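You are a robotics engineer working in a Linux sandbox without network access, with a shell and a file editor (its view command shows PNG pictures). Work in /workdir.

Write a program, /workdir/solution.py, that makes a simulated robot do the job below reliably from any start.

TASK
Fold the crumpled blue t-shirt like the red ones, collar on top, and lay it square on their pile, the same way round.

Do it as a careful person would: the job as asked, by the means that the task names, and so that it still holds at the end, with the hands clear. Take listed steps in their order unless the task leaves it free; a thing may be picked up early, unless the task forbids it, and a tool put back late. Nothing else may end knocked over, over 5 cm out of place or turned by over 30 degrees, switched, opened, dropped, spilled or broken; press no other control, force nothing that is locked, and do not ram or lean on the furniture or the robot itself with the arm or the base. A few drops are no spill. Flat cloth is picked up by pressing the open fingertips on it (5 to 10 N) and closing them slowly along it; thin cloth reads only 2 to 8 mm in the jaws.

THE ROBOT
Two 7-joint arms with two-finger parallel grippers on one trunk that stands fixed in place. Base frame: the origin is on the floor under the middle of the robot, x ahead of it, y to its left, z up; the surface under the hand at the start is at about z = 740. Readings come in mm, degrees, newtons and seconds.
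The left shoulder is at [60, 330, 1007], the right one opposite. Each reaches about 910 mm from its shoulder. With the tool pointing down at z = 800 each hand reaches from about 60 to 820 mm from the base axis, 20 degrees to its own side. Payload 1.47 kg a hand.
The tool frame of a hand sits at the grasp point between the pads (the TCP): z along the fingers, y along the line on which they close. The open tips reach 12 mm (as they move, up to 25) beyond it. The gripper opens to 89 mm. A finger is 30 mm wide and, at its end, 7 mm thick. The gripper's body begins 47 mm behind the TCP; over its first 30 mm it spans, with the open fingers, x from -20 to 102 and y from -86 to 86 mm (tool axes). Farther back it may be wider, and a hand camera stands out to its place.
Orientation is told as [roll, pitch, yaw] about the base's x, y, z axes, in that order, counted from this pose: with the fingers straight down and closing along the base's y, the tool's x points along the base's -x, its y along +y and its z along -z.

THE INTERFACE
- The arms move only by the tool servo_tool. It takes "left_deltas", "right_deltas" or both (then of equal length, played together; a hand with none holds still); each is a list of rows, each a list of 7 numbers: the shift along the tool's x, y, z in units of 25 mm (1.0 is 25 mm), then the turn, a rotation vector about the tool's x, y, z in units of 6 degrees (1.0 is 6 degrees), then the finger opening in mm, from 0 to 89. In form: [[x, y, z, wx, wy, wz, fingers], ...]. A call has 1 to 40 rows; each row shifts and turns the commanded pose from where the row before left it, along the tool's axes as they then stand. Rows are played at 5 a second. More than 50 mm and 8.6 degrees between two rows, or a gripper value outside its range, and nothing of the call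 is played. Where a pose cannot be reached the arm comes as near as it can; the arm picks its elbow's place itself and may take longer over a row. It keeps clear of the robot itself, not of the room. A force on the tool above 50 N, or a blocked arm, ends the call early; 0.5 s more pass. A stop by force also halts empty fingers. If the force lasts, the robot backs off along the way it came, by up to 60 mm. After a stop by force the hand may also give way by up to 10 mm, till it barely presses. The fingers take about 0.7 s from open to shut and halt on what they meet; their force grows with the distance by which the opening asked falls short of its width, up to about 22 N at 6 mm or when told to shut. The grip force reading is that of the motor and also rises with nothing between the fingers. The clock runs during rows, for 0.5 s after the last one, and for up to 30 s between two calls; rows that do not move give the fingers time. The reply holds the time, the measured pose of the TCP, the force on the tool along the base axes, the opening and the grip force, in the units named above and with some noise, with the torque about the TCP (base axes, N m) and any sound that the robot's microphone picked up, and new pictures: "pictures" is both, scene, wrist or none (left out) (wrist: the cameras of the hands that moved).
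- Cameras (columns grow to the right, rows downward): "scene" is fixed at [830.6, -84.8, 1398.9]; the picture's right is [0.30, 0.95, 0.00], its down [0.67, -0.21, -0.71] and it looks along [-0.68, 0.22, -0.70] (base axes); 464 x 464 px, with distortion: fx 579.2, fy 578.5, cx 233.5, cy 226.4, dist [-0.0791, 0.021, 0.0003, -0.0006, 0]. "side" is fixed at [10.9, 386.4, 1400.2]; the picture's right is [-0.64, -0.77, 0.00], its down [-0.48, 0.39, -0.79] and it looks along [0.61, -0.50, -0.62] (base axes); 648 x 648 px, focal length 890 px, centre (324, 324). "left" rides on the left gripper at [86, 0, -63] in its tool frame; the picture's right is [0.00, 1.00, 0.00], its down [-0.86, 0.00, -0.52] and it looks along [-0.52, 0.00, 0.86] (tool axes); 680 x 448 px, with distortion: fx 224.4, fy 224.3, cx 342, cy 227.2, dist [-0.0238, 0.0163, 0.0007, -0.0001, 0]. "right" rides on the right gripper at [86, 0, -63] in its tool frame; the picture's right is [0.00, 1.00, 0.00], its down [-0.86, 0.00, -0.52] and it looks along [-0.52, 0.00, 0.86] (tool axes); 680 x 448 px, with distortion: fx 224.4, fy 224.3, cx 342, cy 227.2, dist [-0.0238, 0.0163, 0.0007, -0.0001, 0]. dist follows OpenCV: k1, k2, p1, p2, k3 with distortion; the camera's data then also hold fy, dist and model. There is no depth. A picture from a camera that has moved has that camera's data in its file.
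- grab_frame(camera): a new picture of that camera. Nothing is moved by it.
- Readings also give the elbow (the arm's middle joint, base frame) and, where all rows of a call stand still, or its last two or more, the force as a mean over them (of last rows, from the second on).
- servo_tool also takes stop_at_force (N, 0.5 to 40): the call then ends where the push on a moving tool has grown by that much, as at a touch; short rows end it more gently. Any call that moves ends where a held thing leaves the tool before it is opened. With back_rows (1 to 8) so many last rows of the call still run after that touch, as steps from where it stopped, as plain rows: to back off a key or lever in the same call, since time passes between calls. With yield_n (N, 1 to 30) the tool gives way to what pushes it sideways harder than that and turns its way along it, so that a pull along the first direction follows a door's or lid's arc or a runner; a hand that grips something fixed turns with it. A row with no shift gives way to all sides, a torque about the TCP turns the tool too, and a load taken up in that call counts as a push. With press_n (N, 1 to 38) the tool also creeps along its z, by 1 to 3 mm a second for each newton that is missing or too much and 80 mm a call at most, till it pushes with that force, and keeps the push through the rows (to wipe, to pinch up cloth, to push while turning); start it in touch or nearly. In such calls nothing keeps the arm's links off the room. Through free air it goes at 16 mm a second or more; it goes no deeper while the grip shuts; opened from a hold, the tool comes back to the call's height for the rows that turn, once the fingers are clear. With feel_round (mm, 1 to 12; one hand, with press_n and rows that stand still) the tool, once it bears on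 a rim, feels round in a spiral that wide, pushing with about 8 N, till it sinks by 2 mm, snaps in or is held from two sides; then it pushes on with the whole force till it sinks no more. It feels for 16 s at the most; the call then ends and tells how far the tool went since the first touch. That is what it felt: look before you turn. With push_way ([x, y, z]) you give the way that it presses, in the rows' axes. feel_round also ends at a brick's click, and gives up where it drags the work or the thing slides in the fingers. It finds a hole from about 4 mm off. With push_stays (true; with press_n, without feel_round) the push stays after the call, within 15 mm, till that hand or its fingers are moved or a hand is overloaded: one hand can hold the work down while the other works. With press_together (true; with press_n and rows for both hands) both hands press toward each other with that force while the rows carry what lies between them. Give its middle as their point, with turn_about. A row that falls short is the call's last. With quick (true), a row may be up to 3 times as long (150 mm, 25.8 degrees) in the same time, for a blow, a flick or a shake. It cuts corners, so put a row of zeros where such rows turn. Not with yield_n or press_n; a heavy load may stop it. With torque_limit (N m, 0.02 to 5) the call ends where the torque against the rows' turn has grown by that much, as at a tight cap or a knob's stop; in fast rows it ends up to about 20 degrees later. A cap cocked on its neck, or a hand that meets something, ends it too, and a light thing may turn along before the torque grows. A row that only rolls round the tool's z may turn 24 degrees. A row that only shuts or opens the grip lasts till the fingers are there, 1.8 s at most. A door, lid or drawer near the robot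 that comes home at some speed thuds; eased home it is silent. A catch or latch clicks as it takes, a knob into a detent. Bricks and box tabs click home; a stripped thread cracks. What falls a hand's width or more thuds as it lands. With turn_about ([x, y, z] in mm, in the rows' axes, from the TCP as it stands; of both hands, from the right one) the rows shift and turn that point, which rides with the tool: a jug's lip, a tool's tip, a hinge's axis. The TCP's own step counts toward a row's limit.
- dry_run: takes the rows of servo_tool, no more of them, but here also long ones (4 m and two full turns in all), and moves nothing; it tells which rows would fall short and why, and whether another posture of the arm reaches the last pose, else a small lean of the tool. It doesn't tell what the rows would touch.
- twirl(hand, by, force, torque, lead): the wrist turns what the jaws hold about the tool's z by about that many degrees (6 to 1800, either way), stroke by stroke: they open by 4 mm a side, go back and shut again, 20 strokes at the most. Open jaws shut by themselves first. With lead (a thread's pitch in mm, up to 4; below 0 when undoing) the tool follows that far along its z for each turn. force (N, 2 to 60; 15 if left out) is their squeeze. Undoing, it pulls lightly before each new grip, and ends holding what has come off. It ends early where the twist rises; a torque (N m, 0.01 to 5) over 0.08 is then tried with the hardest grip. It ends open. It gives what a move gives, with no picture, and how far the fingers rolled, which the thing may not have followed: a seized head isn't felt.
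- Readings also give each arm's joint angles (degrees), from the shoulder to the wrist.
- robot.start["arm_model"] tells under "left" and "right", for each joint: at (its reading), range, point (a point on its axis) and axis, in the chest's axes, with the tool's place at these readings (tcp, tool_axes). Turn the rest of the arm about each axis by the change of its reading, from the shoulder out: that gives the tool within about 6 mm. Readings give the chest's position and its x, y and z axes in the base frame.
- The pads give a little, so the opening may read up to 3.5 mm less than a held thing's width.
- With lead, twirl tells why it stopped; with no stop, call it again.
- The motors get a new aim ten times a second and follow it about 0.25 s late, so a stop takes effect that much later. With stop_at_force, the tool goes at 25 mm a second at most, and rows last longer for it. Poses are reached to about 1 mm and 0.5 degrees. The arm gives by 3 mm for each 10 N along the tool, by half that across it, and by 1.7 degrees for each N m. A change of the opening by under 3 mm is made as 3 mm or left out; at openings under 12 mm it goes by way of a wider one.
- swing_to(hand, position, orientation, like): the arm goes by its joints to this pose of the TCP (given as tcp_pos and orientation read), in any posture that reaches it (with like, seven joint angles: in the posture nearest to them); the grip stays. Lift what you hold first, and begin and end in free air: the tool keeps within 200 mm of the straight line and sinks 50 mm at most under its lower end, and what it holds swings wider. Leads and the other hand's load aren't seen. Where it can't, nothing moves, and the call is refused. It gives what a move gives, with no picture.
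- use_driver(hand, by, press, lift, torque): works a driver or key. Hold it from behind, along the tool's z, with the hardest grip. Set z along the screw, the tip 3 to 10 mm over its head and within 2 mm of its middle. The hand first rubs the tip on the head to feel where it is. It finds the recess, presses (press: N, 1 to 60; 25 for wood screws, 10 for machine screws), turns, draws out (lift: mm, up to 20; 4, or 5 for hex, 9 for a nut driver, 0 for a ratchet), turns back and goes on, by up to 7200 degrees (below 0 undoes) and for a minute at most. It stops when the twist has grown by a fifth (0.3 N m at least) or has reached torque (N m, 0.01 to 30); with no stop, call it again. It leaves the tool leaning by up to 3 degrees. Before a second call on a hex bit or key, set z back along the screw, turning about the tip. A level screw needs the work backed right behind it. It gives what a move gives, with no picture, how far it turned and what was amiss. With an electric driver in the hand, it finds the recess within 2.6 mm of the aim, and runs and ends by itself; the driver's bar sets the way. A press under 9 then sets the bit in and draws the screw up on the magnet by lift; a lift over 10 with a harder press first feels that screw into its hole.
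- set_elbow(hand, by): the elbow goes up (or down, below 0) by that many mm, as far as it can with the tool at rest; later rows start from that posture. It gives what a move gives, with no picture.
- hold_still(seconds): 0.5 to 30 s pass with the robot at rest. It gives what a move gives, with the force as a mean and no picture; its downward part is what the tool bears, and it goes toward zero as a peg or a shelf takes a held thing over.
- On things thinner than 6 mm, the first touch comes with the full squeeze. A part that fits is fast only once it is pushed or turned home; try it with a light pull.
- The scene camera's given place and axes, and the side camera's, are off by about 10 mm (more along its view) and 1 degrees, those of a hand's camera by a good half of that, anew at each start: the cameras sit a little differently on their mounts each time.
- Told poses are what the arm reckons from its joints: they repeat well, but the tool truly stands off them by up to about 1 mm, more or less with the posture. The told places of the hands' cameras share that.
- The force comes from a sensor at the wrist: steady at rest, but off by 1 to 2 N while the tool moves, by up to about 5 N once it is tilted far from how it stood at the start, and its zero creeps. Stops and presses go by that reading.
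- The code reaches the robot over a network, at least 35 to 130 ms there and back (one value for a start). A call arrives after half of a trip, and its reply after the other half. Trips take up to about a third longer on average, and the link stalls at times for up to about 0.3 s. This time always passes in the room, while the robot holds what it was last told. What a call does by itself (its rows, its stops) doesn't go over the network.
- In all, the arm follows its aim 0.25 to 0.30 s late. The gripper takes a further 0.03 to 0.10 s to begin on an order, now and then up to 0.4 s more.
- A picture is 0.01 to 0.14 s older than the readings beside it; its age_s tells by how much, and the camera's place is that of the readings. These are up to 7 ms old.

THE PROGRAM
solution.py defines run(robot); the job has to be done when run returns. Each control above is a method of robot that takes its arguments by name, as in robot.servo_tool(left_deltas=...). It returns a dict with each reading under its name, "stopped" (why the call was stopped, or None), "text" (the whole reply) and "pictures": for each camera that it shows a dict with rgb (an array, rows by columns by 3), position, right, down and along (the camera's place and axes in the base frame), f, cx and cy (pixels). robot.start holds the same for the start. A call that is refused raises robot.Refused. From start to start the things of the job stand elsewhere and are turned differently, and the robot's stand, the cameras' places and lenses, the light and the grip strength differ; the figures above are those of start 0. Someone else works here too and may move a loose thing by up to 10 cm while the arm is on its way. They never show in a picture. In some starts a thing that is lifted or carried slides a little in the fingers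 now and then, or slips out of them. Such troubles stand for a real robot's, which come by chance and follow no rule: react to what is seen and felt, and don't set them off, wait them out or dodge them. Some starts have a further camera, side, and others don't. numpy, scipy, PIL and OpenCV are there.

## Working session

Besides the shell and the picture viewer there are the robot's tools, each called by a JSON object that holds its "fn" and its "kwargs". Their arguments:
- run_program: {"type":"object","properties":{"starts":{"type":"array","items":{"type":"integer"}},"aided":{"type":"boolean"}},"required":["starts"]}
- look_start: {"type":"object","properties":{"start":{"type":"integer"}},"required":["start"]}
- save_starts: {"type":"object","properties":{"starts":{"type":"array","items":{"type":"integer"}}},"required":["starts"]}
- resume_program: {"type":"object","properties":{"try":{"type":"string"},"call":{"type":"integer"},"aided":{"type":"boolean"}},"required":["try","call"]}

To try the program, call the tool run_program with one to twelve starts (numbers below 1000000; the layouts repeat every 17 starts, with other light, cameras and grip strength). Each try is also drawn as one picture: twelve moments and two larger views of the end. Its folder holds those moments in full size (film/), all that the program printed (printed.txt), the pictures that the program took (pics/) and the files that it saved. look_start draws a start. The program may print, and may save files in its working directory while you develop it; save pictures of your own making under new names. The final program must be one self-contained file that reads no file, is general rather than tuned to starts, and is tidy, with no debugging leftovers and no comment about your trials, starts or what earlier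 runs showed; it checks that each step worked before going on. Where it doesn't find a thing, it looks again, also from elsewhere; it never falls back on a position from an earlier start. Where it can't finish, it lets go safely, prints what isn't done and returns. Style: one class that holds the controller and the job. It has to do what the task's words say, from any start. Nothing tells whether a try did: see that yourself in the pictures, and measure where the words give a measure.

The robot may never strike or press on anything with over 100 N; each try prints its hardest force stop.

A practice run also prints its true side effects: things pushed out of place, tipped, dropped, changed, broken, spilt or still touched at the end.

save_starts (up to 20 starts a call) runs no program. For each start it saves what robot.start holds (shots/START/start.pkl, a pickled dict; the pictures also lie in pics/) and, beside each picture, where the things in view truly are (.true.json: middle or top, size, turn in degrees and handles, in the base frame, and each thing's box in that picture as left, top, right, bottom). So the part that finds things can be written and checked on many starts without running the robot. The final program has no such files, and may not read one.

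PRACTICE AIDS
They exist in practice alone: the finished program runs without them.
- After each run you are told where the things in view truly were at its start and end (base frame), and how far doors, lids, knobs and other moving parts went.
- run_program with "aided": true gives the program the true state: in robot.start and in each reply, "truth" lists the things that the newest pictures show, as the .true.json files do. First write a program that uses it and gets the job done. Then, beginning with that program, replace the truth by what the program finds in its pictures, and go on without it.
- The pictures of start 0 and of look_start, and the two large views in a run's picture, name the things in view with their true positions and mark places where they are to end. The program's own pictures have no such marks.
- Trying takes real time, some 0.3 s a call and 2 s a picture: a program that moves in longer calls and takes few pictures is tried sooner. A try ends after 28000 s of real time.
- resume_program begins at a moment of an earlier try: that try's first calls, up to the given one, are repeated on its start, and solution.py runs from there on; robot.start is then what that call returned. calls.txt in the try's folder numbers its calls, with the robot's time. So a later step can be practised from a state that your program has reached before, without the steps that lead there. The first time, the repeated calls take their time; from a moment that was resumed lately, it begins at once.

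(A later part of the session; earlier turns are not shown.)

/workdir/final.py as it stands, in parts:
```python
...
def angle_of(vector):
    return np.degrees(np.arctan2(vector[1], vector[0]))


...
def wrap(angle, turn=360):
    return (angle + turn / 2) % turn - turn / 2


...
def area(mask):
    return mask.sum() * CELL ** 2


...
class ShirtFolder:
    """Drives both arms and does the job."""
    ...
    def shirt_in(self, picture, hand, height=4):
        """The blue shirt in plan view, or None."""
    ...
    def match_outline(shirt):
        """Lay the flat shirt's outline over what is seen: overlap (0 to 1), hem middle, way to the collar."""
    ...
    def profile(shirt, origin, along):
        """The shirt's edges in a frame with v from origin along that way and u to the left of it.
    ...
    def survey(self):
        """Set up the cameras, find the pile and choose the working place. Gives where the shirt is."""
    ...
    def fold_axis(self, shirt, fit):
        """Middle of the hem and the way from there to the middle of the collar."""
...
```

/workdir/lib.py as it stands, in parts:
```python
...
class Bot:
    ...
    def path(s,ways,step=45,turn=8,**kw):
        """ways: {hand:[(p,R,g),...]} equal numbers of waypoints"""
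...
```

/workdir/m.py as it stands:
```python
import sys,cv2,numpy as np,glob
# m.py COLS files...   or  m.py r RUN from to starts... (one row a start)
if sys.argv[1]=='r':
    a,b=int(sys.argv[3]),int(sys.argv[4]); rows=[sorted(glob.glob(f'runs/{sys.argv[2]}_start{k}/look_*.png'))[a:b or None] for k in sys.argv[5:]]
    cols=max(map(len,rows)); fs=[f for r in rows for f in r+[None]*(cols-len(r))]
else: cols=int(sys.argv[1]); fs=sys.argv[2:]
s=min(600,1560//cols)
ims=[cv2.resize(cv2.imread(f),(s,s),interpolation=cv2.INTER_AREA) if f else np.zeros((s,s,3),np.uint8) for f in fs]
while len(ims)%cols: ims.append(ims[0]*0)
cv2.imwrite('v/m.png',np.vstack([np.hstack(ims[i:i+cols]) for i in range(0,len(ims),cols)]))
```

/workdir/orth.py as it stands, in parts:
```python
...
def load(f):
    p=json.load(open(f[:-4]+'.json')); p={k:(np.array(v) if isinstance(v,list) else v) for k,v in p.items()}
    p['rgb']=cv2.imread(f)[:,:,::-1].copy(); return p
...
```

View /workdir/v/m.png

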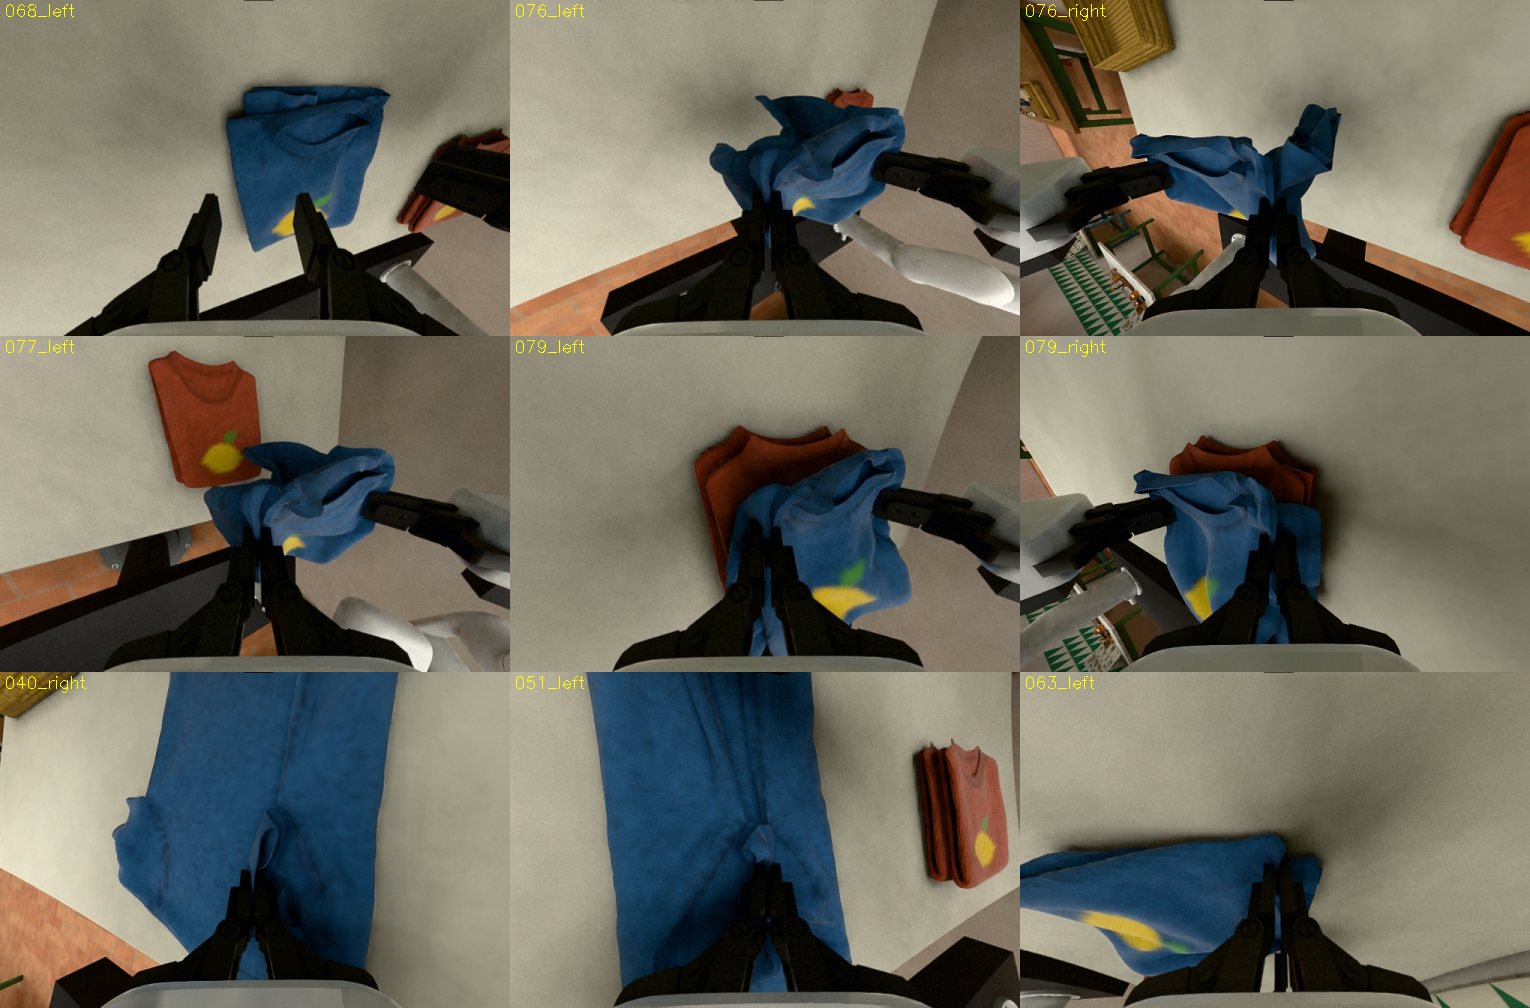

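```bash
cd /workdir && sed -n '/strip_frame/,$p' runs/013_start11/log.txt | cut -c1-170 | head -32; sed -n '/strip_frame/,$p' runs/013_start16/log.txt | cut -c1-170 | head -40; for k in 1 7; do sed -n '/strip_frame/,$p' runs/013_start$k/log.txt | cut -c1-170 | head -12; done
```

```text
  = strip_frame [829,17.6 -0.999,-0.0419]
>> turn_over [l:(edge=415,65.3 out=-0.999,-0.0419) r:(edge=409,-65.1 out=-0.999,-0.0419) l:824,82.4 r:841,-47 17 179] 
44 t=91.3 re=787 n7 l 422,60,845 o7,-10,-88 F0,0,0 w47.6| r 414,-60,842 o-7,-10,93 F0,-0,-0 w47.6| 
  = find_edge 412,65.1
  = find_edge 402,-65.4
45 t=93.0 re=796 n5 l 419,59,770 o7,-10,-88 F0,-0,0 w47.6| r 408,-60,769 o-7,-10,93 F-0,1,1 w47.6| 
46 t=93.8 re=809 n1 l 419,60,769 o7,-10,-88 F-0,0,2 w48.0| r 408,-60,769 o-7,-10,93 F-1,-1,6 w47.6| 
47 t=94.6 re=818 n1 l 420,60,769 o7,-10,-88 F-1,1,5 w48.0| r 408,-60,769 o-7,-10,93 F-1,-1,6 w47.6| 
48 t=96.8 re=847 n5 l 445,60,768 o8,-10,-88 F-2,0,10 w0.0| r 434,-59,768 o-7,-10,93 F-0,-0,11 w0.0| 
49 t=98.3 re=883 n4 l 443,61,834 o7,-10,-88 F0,-0,0 w40.0| r 432,-60,834 o-7,-10,93 F0,0,-0 w40.0| 
50 t=101.1 re=896 n6 l 556,9,1189 o-0,14,-180 F0,0,0 w88.8| r 401,-370,1024 o-0,-0,-180 F0,0,0 w88.8| 
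  = shirt 51 (centre=622,9.01 face_up=False whole=True) area 67884.0
   TRUTH [[815, 82, 777], [807, -53, 770], [522, 7, 747], [529, 41, 764], [421, -1, 742]] 0.47 781.0
  = strip_frame [829,18.1 -0.999,-0.0404]
>> turn_over [l:(edge=422,66.7 out=-0.999,-0.0404) r:(edge=412,-63.8 out=-0.999,-0.0404) l:825,83 r:845,-46.3 17 179] 
52 t=104.1 re=905 n7 l 429,61,844 o7,-10,-88 F0,0,1 w48.0| r 420,-58,844 o-7,-10,93 F-0,-0,0 w47.6| 
  = find_edge 418,66.5
  = find_edge 406,-64.1
53 t=105.8 re=921 n5 l 424,61,769 o7,-10,-88 F0,-1,1 w48.0| r 413,-58,769 o-7,-10,93 F0,0,1 w47.6| 
54 t=106.6 re=936 n1 l 425,62,769 o7,-10,-88 F-1,-0,3 w48.4| r 413,-59,769 o-7,-10,93 F-0,-0,3 w48.0| 
55 t=107.4 re=953 n1 l 425,62,769 o7,-10,-88 F-1,1,7 w48.8| r 414,-58,769 o-7,-10,93 F-2,-2,9 w48.4| 
56 t=109.0 re=985 n5 l 450,63,768 o7,-10,-88 F-1,0,11 w1.6| r 438,-57,768 o-8,-10,93 F-3,0,13 w2.0| 
57 t=110.5 re=1018 n4 l 449,64,833 o7,-10,-88 F0,0,0 w39.6| r 437,-58,833 o-7,-10,93 F0,0,-0 w40.0| 
58 t=112.9 re=1026 n6 l 557,8,1188 o-0,14,180 F0,-0,0 w88.8| r 400,-370,1025 o0,0,-180 F0,-0,0 w88.4| 
  = shirt 59 (centre=627,10 face_up=False whole=True) area 66484.0
   TRUTH [[816, 82, 777], [807, -53, 770], [528, 8, 747], [535, 42, 764], [431, 2, 742]] 0.47 780.0
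  = strip_frame [829,17.9 -0.999,-0.0357]
>> turn_over [l:(edge=431,68.7 out=-0.999,-0.0357) r:(edge=425,-61.5 out=-0.999,-0.0357) l:843,83.4 r:857,-46.1 17 179] 
60 t=115.4 re=1033 n7 l 438,64,844 o7,-10,-88 F0,-0,0 w47.6| r 433,-56,845 o-7,-10,92 F-0,-0,0 w48.4| 
  = find_edge 425,68.5
  = find_edge 417,-61.8
61 t=117.1 re=1043 n5 l 433,63,769 o7,-10,-89 F0,0,0 w47.6| r 424,-56,769 o-7,-10,93 F0,0,0 w48.4| 
  = strip_frame [699,-1.82 -0.999,-0.0394]
>> turn_over [l:(edge=279,46.7 out=-0.999,-0.0394) r:(edge=286,-83.1 out=-0.999,-0.0394) l:698,63.2 r:701,-66.8 17 48.9] 
46 t=94.8 re=784 n7 l 287,41,844 o7,-10,-88 F0,-0,-0 w48.3| r 292,-77,845 o-7,-10,93 F-0,-0,0 w48.3| 
  = find_edge 277,46.6
  = find_edge 289,-83
47 t=97.2 re=803 n5 l 284,42,769 o7,-10,-88 F0,-0,0 w48.3| r 296,-78,770 o-7,-10,93 F-0,-0,0 w48.3| 
48 t=98.0 re=814 n1 l 284,42,768 o7,-10,-88 F-0,1,3 w48.3| r 296,-78,769 o-7,-10,93 F-0,0,0 w48.3| 
49 t=99.5 re=830 n1 l 284,42,768 o7,-10,-88 F-0,1,3 w48.3| r 296,-77,768 o-7,-10,93 F-3,-4,12 w49.2| 
50 t=100.7 re=854 n5 l 292,41,768 o6,-9,-88 F1,0,4 w12.0| r 304,-75,770 o-5,-8,93 F2,-0,3 w16.8| stopped in row 3 (right hand): the force on the tool passed its limit at 
51 t=105.4 re=992 n20 l 648,67,782 o0,-10,-88 F-0,-0,0 w0.0| r 651,-71,783 o-0,-9,92 F-0,-0,1 w3.6| 
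52 t=107.0 re=1023 n4 l 648,67,853 o0,-10,-88 F0,0,0 w39.9| r 651,-72,853 o-0,-9,92 F1,0,0 w39.6| 
53 t=109.3 re=1026 n6 l 399,370,1026 o-0,0,-180 F0,-1,0 w88.8| r 425,-10,1188 o0,14,-180 F-0,0,0 w88.8| 
  = shirt 54 (centre=574,-22 face_up=True whole=True) area 35756.0
   TRUTH [[677, 8, 745], [655, -79, 754], [529, -46, 748], [541, -16, 758], [629, -37, 759]] 0.25 800.0
  = strip_frame [677,-21.8 -1,-0.0216]
>> turn_over [l:(edge=459,38.5 out=-1,-0.0216) r:(edge=477,-91.2 out=-1,-0.0216) l:897,47.9 r:885,-82.4 17 26.6] 
55 t=112.2 re=1033 n7 l 465,33,844 o7,-10,-90 F0,-0,0 w48.0| r 484,-86,844 o-7,-10,92 F-0,-0,0 w48.3| 
  = find_edge 463,38.6
  = find_edge 480,-91.1
56 t=113.8 re=1048 n5 l 470,33,770 o7,-10,-89 F-0,-0,1 w48.0| r 487,-85,771 o-8,-10,92 F-0,-0,3 w48.3| 
57 t=114.7 re=1059 n1 l 470,33,769 o7,-10,-89 F-0,-0,2 w48.0| r 487,-85,770 o-8,-10,92 F-1,-0,4 w48.3| 
58 t=115.5 re=1070 n1 l 470,33,768 o7,-10,-89 F-0,-0,4 w48.0| r 487,-85,770 o-8,-10,92 F-1,-0,4 w48.3| 
59 t=117.1 re=1101 n5 l 494,32,771 o8,-10,-90 F-3,-1,15 w7.5| r 511,-83,772 o-8,-10,92 F-4,-0,15 w9.3| 
60 t=121.6 re=1166 n19 l 853,50,781 o37,-22,-96 F-1,-6,1 w7.2| r 846,-86,783 o-30,-18,96 F0,5,2 w8.1| 
61 t=124.0 re=1190 n7 l 892,64,845 o55,-24,-101 F0,-0,-0 w30.3| r 883,-96,847 o-43,-19,99 F0,-1,0 w30.0| 
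>> lay_on_pile [686,-21.6 1,0.0216] 
62 t=127.2 re=1194 n7 l 401,372,1026 o-0,-0,180 F0,-0,-0 w88.8| r 646,-19,1176 o0,24,-180 F0,-0,0 w88.8| 
  = shirt 63 (centre=803,-19.7 face_up=False whole=True) area 38040.0
   TRUTH [[716, 20, 741], [707, -72, 742], [841, -43, 764], [832, -10, 756], [732, -22, 742]] 0.27 776.0
  = strip_frame [693,-16.3 0.999,-0.0371]
64 t=130.9 re=1202 n7 l 856,71,852 o20,31,-176 F0,-0,-0 w51.9| r 851,-113,853 o-18,24,174 F0,-0,0 w51.6| 
  = find_edge 854,89.8
  = find_edge None
65 t=133.4 re=1205 n7 l 401,372,1026 o0,0,-180 F-0,0,-0 w88.8| r 651,-20,1180 o0,24,-180 F0,-0,0 w88.8| 
  = shirt 66 (centre=803,-19.7 face_up=False whole=True) area 37896.0
   TRUTH [[716, 20, 741], [707, -72, 742], [841, -43, 764], [832, -10, 756], [732, -22, 742]] 0.27 776.0
  = strip_frame [693,-15.7 0.999,-0.0426]
67 t=136.2 re=1213 n7 l 852,67,845 o20,31,-177 F-0,-1,-1 w51.6| r 849,-110,845 o-19,23,174 F1,0,-1 w51.6| 
  = find_edge 854,86.5
  = find_edge None
  = strip_frame [788,20.9 -1,0.00211]
>> turn_over [l:(edge=372,86.8 out=-1,0.00211) r:(edge=370,-43.2 out=-1,0.00211) l:790,85.9 r:790,-44.1 17 138] 
47 t=91.8 re=799 n7 l 378,81,845 o7,-10,-91 F-1,-0,0 w47.9| r 376,-38,843 o-7,-10,90 F-1,1,0 w47.6| 
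  = find_edge 360,86.8
  = find_edge 367,-43.2
48 t=93.4 re=811 n5 l 367,80,770 o7,-10,-91 F-0,0,0 w47.9| r 374,-38,769 o-7,-10,91 F-0,0,0 w47.6| 
49 t=94.2 re=821 n1 l 367,80,768 o7,-10,-91 F-1,0,3 w48.3| r 375,-38,769 o-7,-10,91 F-1,-0,3 w47.9| 
50 t=95.0 re=831 n1 l 367,80,768 o7,-10,-91 F-2,1,6 w48.3| r 375,-38,769 o-7,-10,90 F-1,-1,5 w47.9| 
51 t=96.6 re=877 n5 l 392,80,768 o8,-10,-91 F-3,-1,11 w2.7| r 399,-37,768 o-8,-10,91 F-4,1,12 w5.4| 
52 t=102.0 re=1024 n23 l 652,89,783 o0,-10,-90 F-1,-1,0 w2.7| r 653,-49,783 o-0,-10,90 F-0,1,2 w3.1| 
53 t=103.8 re=1045 n5 l 690,91,854 o0,-10,-90 F-0,-0,-0 w29.9| r 691,-48,853 o-0,-10,90 F-0,0,1 w29.9| 
>> lay_on_pile [476,21.5 1,-0.00211] 
  = strip_frame [737,-4.87 -1,0.00748]
>> turn_over [l:(edge=330,63.2 out=-1,0.00748) r:(edge=317,-66.7 out=-1,0.00748) l:744,60.1 r:755,-70 17 87] 
41 t=94.9 re=759 n7 l 337,57,846 o7,-10,-91 F0,-0,0 w47.6| r 324,-63,844 o-7,-10,90 F0,-0,-0 w47.9| 
  = find_edge 323,63.2
  = find_edge 308,-66.7
42 t=96.5 re=768 n5 l 330,58,770 o7,-10,-91 F0,-0,0 w47.6| r 315,-60,770 o-7,-10,90 F0,-0,0 w47.9| 
43 t=97.3 re=775 n1 l 330,58,769 o7,-10,-91 F-2,3,8 w48.3| r 315,-60,769 o-7,-10,90 F-0,-0,0 w47.9| 
44 t=98.1 re=784 n1 l 330,58,769 o7,-10,-91 F-2,3,8 w48.3| r 315,-60,769 o-7,-10,90 F-0,-0,5 w48.3| 
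45 t=100.3 re=818 n5 l 355,56,770 o8,-10,-91 F-4,1,15 w2.8| r 342,-59,769 o-8,-10,90 F-1,0,13 w2.8| 
46 t=105.3 re=981 n22 l 657,62,785 o0,-10,-91 F-1,-2,2 w2.8| r 667,-68,786 o-0,-10,90 F-0,3,0 w2.4| 
47 t=106.9 re=1021 n5 l 696,66,852 o-0,-10,-90 F-0,0,-1 w29.7| r 707,-76,852 o-0,-10,89 F0,0,-0 w29.7| 
>> lay_on_pile [483,-2.97 1,-0.00748] 
```

```bash
cd /workdir && python3 m.py 3 runs/013_start1/look_055.png runs/013_start7/look_049.png runs/013_start0/look_076.png runs/013_start1/look_046.png runs/013_start11/look_043.png runs/013_start0/look_026.png
```

```text
(no output)
```

View /workdir/v/m.png

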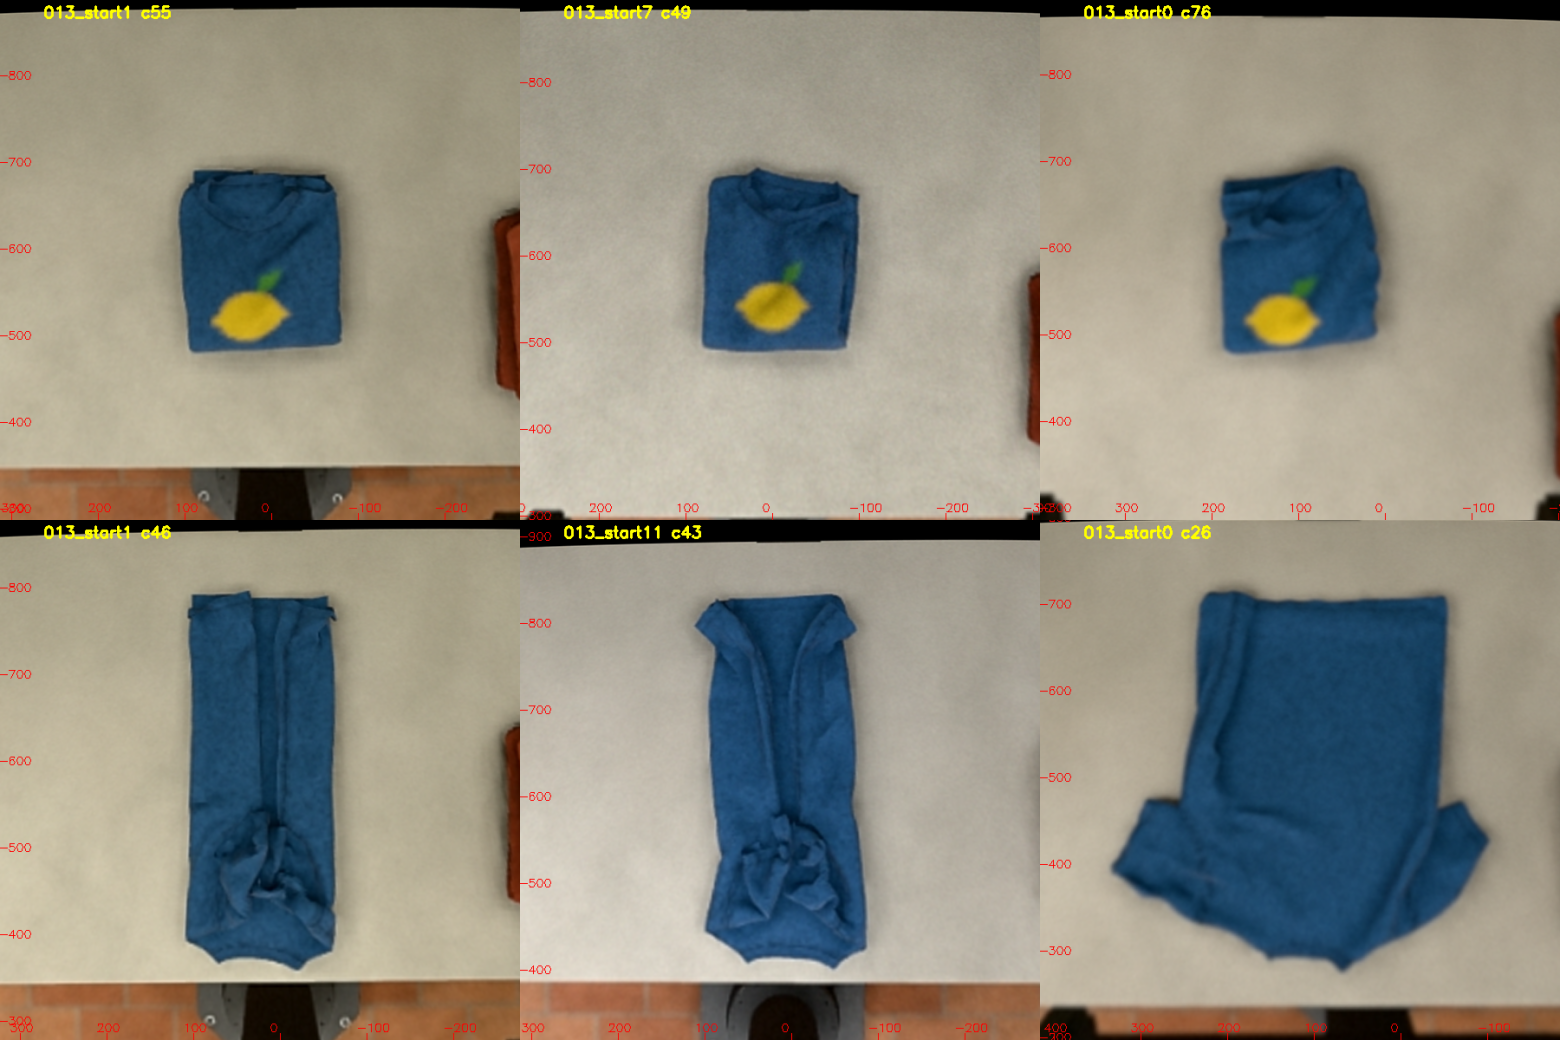

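```bash
cd /workdir && grep -n "press_n" lib.py e*.py | cut -c1-220; grep -n "def scoop" -A32 lib.py | cut -c1-200 | head -60; python3 -c "
import json,glob
f=sorted(glob.glob('shots/0/pics/*.true.json'))[0]; print(json.dumps(json.load(open(f)))[:1500])"
```

```text
lib.py:100:        s.play({h:[(s.pos(h),s.rot(h),g) for g in(s.g[h],s.g[h],s.g[h]/2,0)] for h in hs},press_n=press)
e2.py:6:    b.hold(['left'],0,10,press_n=6,pictures='both')
e4.py:5:    b.play({h:[(b.pos(h),b.rot(h),g) for g in(w,w/2,0)] for h in pts},press_n=press,pictures='wrist')
162:def scoop(b,G,w=44,htip=3):
163-    """G: {hand:(edge,out,depth,psi,roll)}"""
164-    A={};rows={}
165-    for h,(edge,out,depth,psi,roll) in G.items():
166-        edge=np.array(edge,float); out=unit(out); c0=edge-out*(depth-w/2); d=v3(-out*w/2)
167-        dz=w/2*abs(np.sin(np.radians(roll)))
168-        q0,R=fit(h,c0,htip+dz,psi,0,roll); R=fit(h,edge-out*depth,htip,psi,0,roll)[1] if wristd(h,q0+d,R)>635 else R
169-        A[h]=[(q0+[0,0,70],R,w),(q0+[0,0,12],R,w)]
170-        rows[h]=[(q0,R,w)]*2+[(q0+d*min(1,(k+1)/4),R,w*max(0,1-k/4)) for k in range(5)]+[(q0+d,R,0)]
171-    b.path(A,step=100,turn=22,quick=True)
172-    b.play(rows,pictures='wrist')
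173-
174-def pose(h,p,ht,psi,toward=None,deg=0,lim=630):
175-    R0_=ori(psi) if not deg else leaned(ori(psi),toward,deg)
176-    for t in range(0,70,2):
177-        R=leaned(R0_,SH[h][:2]-np.array(p[:2]),t)
178-        q=v3(p,740+ht+15*abs(R[2,0]))-24.5*R[:,2]
179-        if wristd(h,q,R)<lim: break
180-    return q,R
181:def scoop2(b,G,w=44,htip=3,up=70):
182-    """G: {hand:(edge,out,depth,psi,toward,deg)}"""
183-    A={};rows={}
184-    for h,(edge,out,depth,psi,tw,deg) in G.items():
185-        edge=np.array(edge,float); out=unit(out); c0=edge-out*(depth-w/2); d=v3(-out*w/2)
186-        q0,R=pose(h,c0,htip,psi,tw,deg); q0[2]+=w/4*abs(R[2,1])
187-        A[h]=[(q0+[0,0,up],R,w),(q0+[0,0,25],R,w)]
188-        rows[h]=[(q0+[0,0,8],R,w),(q0,R,w),(q0,R,w)]+[(q0+d*min(1,(k+1)/4),R,w*max(0,1-k/4)) for k in range(5)]+[(q0+d,R,0)]
189-    b.path(A,step=100,turn=22,quick=True)
190-    b.play(rows,pictures='wrist')
191-def dry(b,h,q,R):
192-    r=b.r.dry_run(**{h+'_deltas':b.rows(h,[(np.array(q,float),R,0)])}); log('dry',h,np.round(q),np.round(torpy(R)),r['text'][:200].replace(chr(10),' '))
{"time_s": 0.0, "things": [{"name": "blue t-shirt", "centre": [519.0, 114.0, 766.0], "corners": [[404.0, 134.0, 745.0], [469.0, 28.0, 771.0], [631.0, 38.0, 747.0], [537.0, 227.0, 748.0]], "top_z": 813.0, "own_corners": [[538.0, 111.0, 741.0], [496.0, 162.0, 741.0], [469.0, 195.0, 745.0], [595.0, 51.0, 741.0]], "lies_open": 0.24, "neck": [503.0, 228.0, 741.0], "box": [208, 155, 346, 272]}, {"name": "folded red t-shirt", "centre": [425.0, -295.0, 771.0], "size": [189.0, 229.0, 21.0], "yaw": -89.0, "tilt": 0, "foot_top_z": [761.0, 782.0], "box": [-24, 96, 83, 235]}, {"name": "folded red t-shirt", "centre": [435.0, -290.0, 750.0], "size": [189.0, 229.0, 21.0], "yaw": -91.0, "tilt": 0, "foot_top_z":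 [738.0, 762.0], "box": [-25, 86, 99, 231]}]}
```

```bash
cd /workdir && cat > t7.py <<'E'
import sys,glob,pickle,os
exec(open('/workdir/final.py').read())
def load(f):
    pic,hand,mount,h=pickle.load(open(f,'rb')); F=ShirtFolder.__new__(ShirtFolder); F.mount={hand:mount}
    sv=os.path.dirname(f)+'/survey.pkl'
    if os.path.exists(sv): F.__dict__.update(pickle.load(open(sv,'rb')))
    return F,F.shirt_in(pic,hand,h),pic,hand
if __name__=='__main__':
  np.set_printoptions(precision=0,suppress=True,linewidth=200)
  for f in sorted(sum((glob.glob(a) for a in sys.argv[1:]),[])):
    F,s,pic,hand=load(f); fit=F.match_outline(s)
    if fit.overlap<0.78 or area(s.mask)<115000: continue
    hem,al=F.fold_axis(s,fit); e=F.profile(s,hem,al); S=e.sides(0,430)
    print(f[5:-4],'%.3f'%fit.overlap,'ang %.1f'%wrap(angle_of(al)-180),'hem',hem,'L',np.nanmax(e.ends(-80,80)[1]),'lo',S[0,[15,30,60,120,200]],np.nanmin(S[0]),'hi',S[1,[15,30,60,120,200]],np.nanmax(S[1]),'hemv',e.ends(-135,135)[0,[0,60,135,210,270]])
E
python3 t7.py 'runs/01[23]*/look*.pkl' 2>&1 | grep -v Warn; sed -n '/lay_by_hem/,/shirt 26/p' runs/013_start0/log.txt | cut -c1-150 | head -20
```

```text
012_start1/look_028 0.808 ang 19.9 hem [793.  21.] L 376.0 lo [-158. -158. -159. -160. -210.] -241.0 hi [ 64. 131. 153. 158. 158.] 161.0 hemv [-51. -31.   1.  17.  33.]
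012_start1/look_040 0.812 ang 15.7 hem [794.  18.] L 380.0 lo [-159. -159. -159. -159. -204.] -240.0 hi [ 77. 131. 155. 158. 156.] 163.0 hemv [-43. -21.   0.  15.  32.]
012_start1/look_052 0.836 ang 16.4 hem [802.  21.] L 388.0 lo [-158. -158. -159. -160. -161.] -240.0 hi [ 53.  97. 149. 160. 157.] 162.0 hemv [-38. -22.   0.  22.  46.]
012_start16/look_028 0.885 ang 11.2 hem [742.   1.] L 414.0 lo [-160. -148. -150. -156. -160.] -238.0 hi [121. 143. 157. 157. 149.] 161.0 hemv [-8. -5.  2. -2. 25.]
012_start16/look_040 0.912 ang 6.5 hem [744.  -5.] L 422.0 lo [-156. -156. -155. -158. -163.] -226.0 hi [127. 141. 160. 159. 156.] 173.0 hemv [-8. -3.  1.  0. 23.]
012_start16/look_050 0.805 ang -6.1 hem [748. -67.] L 419.0 lo [-134. -143. -135. -125. -138.] -209.0 hi [ 86. 102. 111. 123. 140.] 182.0 hemv [ 16.   0.  -4.   6. 174.]
012_start8/look_026 0.851 ang 16.6 hem [756. 132.] L 399.0 lo [-147. -151. -154. -159. -162.] -237.0 hi [ 53. 131. 156. 157. 157.] 165.0 hemv [-24. -29.   0.  20.  31.]
012_start8/look_038 0.879 ang 10.5 hem [768. 122.] L 417.0 lo [-158. -159. -156. -159. -162.] -236.0 hi [ 32.  88. 149. 159. 156.] 173.0 hemv [-15. -10.   0.  28.  45.]
013_start0/look_026 0.880 ang -1.8 hem [703.  90.] L 423.0 lo [-140. -142. -143. -141. -152.] -231.0 hi [143. 143. 142. 140. 141.] 197.0 hemv [ 0.  1.  1. -3. -9.]
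013_start0/look_038 0.843 ang -0.7 hem [702.  85.] L 418.0 lo [-145. -147. -151. -150. -149.] -179.0 hi [152. 150. 150. 151. 148.] 171.0 hemv [-10.   1.   2.  -3.  -4.]
013_start0/look_050 0.860 ang 1.4 hem [704.  94.] L 424.0 lo [-153. -155. -154. -152. -150.] -179.0 hi [156. 156. 157. 154. 151.] 167.0 hemv [-8.  1. -1. -1.  0.]
013_start1/look_027 0.918 ang -1.4 hem [787.  18.] L 430.0 lo [-158. -157. -153. -157. -157.] -197.0 hi [155. 162. 160. 160. 154.] 197.0 hemv [-1. -2.  0.  0.  1.]
013_start11/look_025 0.922 ang 1.2 hem [818.  17.] L 429.0 lo [-152. -156. -156. -158. -159.] -191.0 hi [160. 159. 157. 158. 158.] 204.0 hemv [-3.  0. -1. -1. -4.]
013_start16/look_027 0.927 ang 2.1 hem [701.   1.] L 433.0 lo [-151. -151. -150. -154. -153.] -203.0 hi [157. 160. 159. 155. 150.] 193.0 hemv [-13.  -2.   0.   5.   9.]
013_start7/look_024 0.930 ang 1.1 hem [735.  -5.] L 428.0 lo [-152. -150. -149. -152. -157.] -211.0 hi [153. 155. 154. 153. 156.] 210.0 hemv [-4. -3.  0.  2. -3.]
013_start8/look_025 0.926 ang 1.8 hem [721. 135.] L 427.0 lo [-152. -155. -157. -159. -158.] -211.0 hi [160. 163. 160. 160. 157.] 206.0 hemv [-10.  -2.   1.   1.   1.]
>> lay_by_hem [l:(edge=634,118 out=0.707,-0.707) r:(edge=425,89.3 out=-0.707,-0.707)] 
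16 t=33.0 re=265 n9 l 634,120,841 o4,0,45 F0,-0,0 w47.9| r 427,90,842 o-4,-0,135 F0,0,-0 w48.3| 
  = find_edge 638,115
  = find_edge 422,86.5
17 t=34.7 re=272 n5 l 636,116,768 o4,0,45 F-0,0,3 w48.3| r 424,87,766 o-4,-0,135 F-0,0,0 w48.3| 
18 t=35.5 re=278 n1 l 636,116,768 o4,0,45 F-0,0,3 w48.3| r 424,87,766 o-4,-0,135 F-1,-0,2 w48.3| 
19 t=36.4 re=284 n1 l 636,116,768 o4,0,45 F-0,0,3 w48.3| r 424,87,765 o-4,-0,135 F-1,-1,4 w48.6| 
20 t=38.0 re=300 n5 l 621,132,770 o4,-0,45 F2,-1,7 w4.9| r 442,106,767 o-4,0,135 F-1,-2,8 w4.2| 
21 t=42.6 re=391 n16 l 366,165,1236 o0,0,135 F0,0,0 w2.7| r 364,-4,1234 o0,-0,-135 F0,0,-0 w4.2| 
22 t=45.5 re=435 n17 l 366,211,1235 o0,0,135 F0,-1,0 w2.7| r 365,-49,1234 o0,0,-135 F-0,2,-0 w4.2| stopped in row 12 (left hand): the force
23 t=50.7 re=492 n22 l 687,210,775 o-0,-0,135 F0,-1,-0 w2.7| r 688,-44,775 o-0,0,-135 F-0,1,-0 w4.2| 
24 t=53.8 re=513 n6 l 721,243,844 o-0,-0,135 F-0,0,0 w29.6| r 721,-77,847 o0,2,-135 F-0,0,0 w30.0| 
25 t=55.8 re=516 n5 l 458,82,1188 o0,14,-180 F0,0,-0 w88.5| r 399,-288,1023 o0,0,180 F0,0,-0 w88.9| 
  = shirt 26 (centre=497,103 face_up=False whole=True) area 127036.0
>> lay_by_hem [l:(edge=707,225 out=0.728,0.686) r:(edge=706,-49.9 out=0.686,-0.728)] 
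27 t=59.1 re=524 n6 l 706,224,842 o4,0,133 F1,0,0 w48.3| r 705,-47,843 o-4,4,-137 F1,0,0 w47.5| 
  = find_edge 709,226
  = find_edge 707,-51.4
28 t=61.6 re=538 n5 l 707,224,766 o4,0,133 F0,0,0 w48.3| r 707,-48,767 o-4,4,-137 F0,0,1 w47.5| 
29 t=62.4 re=547 n1 l 707,224,765 o4,0,133 F0,0,2 w48.3| r 707,-48,767 o-4,4,-137 F-1,-0,3 w47.5| 
```

```bash
cd /workdir && python3 m.py 3 runs/013_start0/look_015.png runs/013_start7/look_014.png runs/013_start8/look_014.png runs/013_start1/look_027.png runs/013_start7/look_024.png runs/013_start11/look_025.png; grep -h -A1 "shirt 1[456] " runs/013_*/log.txt | grep TRUTH; grep -h -m1 "lay_by_hem" runs/013_*/log.txt
```

```text
   TRUTH [[591, 103, 750], [434, 81, 742], [352, 326, 741], [648, 288, 741], [430, 370, 744]] 0.53 784.0
   TRUTH [[691, 111, 747], [490, 66, 742], [424, 312, 741], [675, 269, 741], [482, 390, 744]] 0.55 782.0
   TRUTH [[768, 129, 742], [563, 79, 742], [465, 335, 741], [759, 288, 741], [530, 383, 743]] 0.54 779.0
   TRUTH [[634, 127, 757], [446, 70, 742], [345, 329, 741], [629, 293, 741], [429, 378, 744]] 0.53 784.0
   TRUTH [[668, 114, 764], [468, 85, 742], [367, 332, 741], [675, 277, 741], [463, 393, 743]] 0.55 784.0
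   TRUTH [[666, 119, 752], [466, 82, 742], [376, 323, 741], [643, 268, 741], [437, 400, 742]] 0.54 785.0
>> lay_by_hem [l:(edge=634,118 out=0.707,-0.707) r:(edge=425,89.3 out=-0.707,-0.707)] 
>> lay_by_hem [l:(edge=710,114 out=0.707,-0.707) r:(edge=481,67.1 out=-0.707,-0.707)] 
>> lay_by_hem [l:(edge=778,130 out=0.707,-0.707) r:(edge=549,89.1 out=-0.707,-0.707)] 
>> lay_by_hem [l:(edge=666,126 out=0.707,-0.707) r:(edge=440,72 out=-0.707,-0.707)] 
>> lay_by_hem [l:(edge=681,119 out=0.707,-0.707) r:(edge=452,94.3 out=-0.707,-0.707)] 
>> lay_by_hem [l:(edge=668,120 out=0.707,-0.707) r:(edge=450,86.2 out=-0.707,-0.707)] 
```

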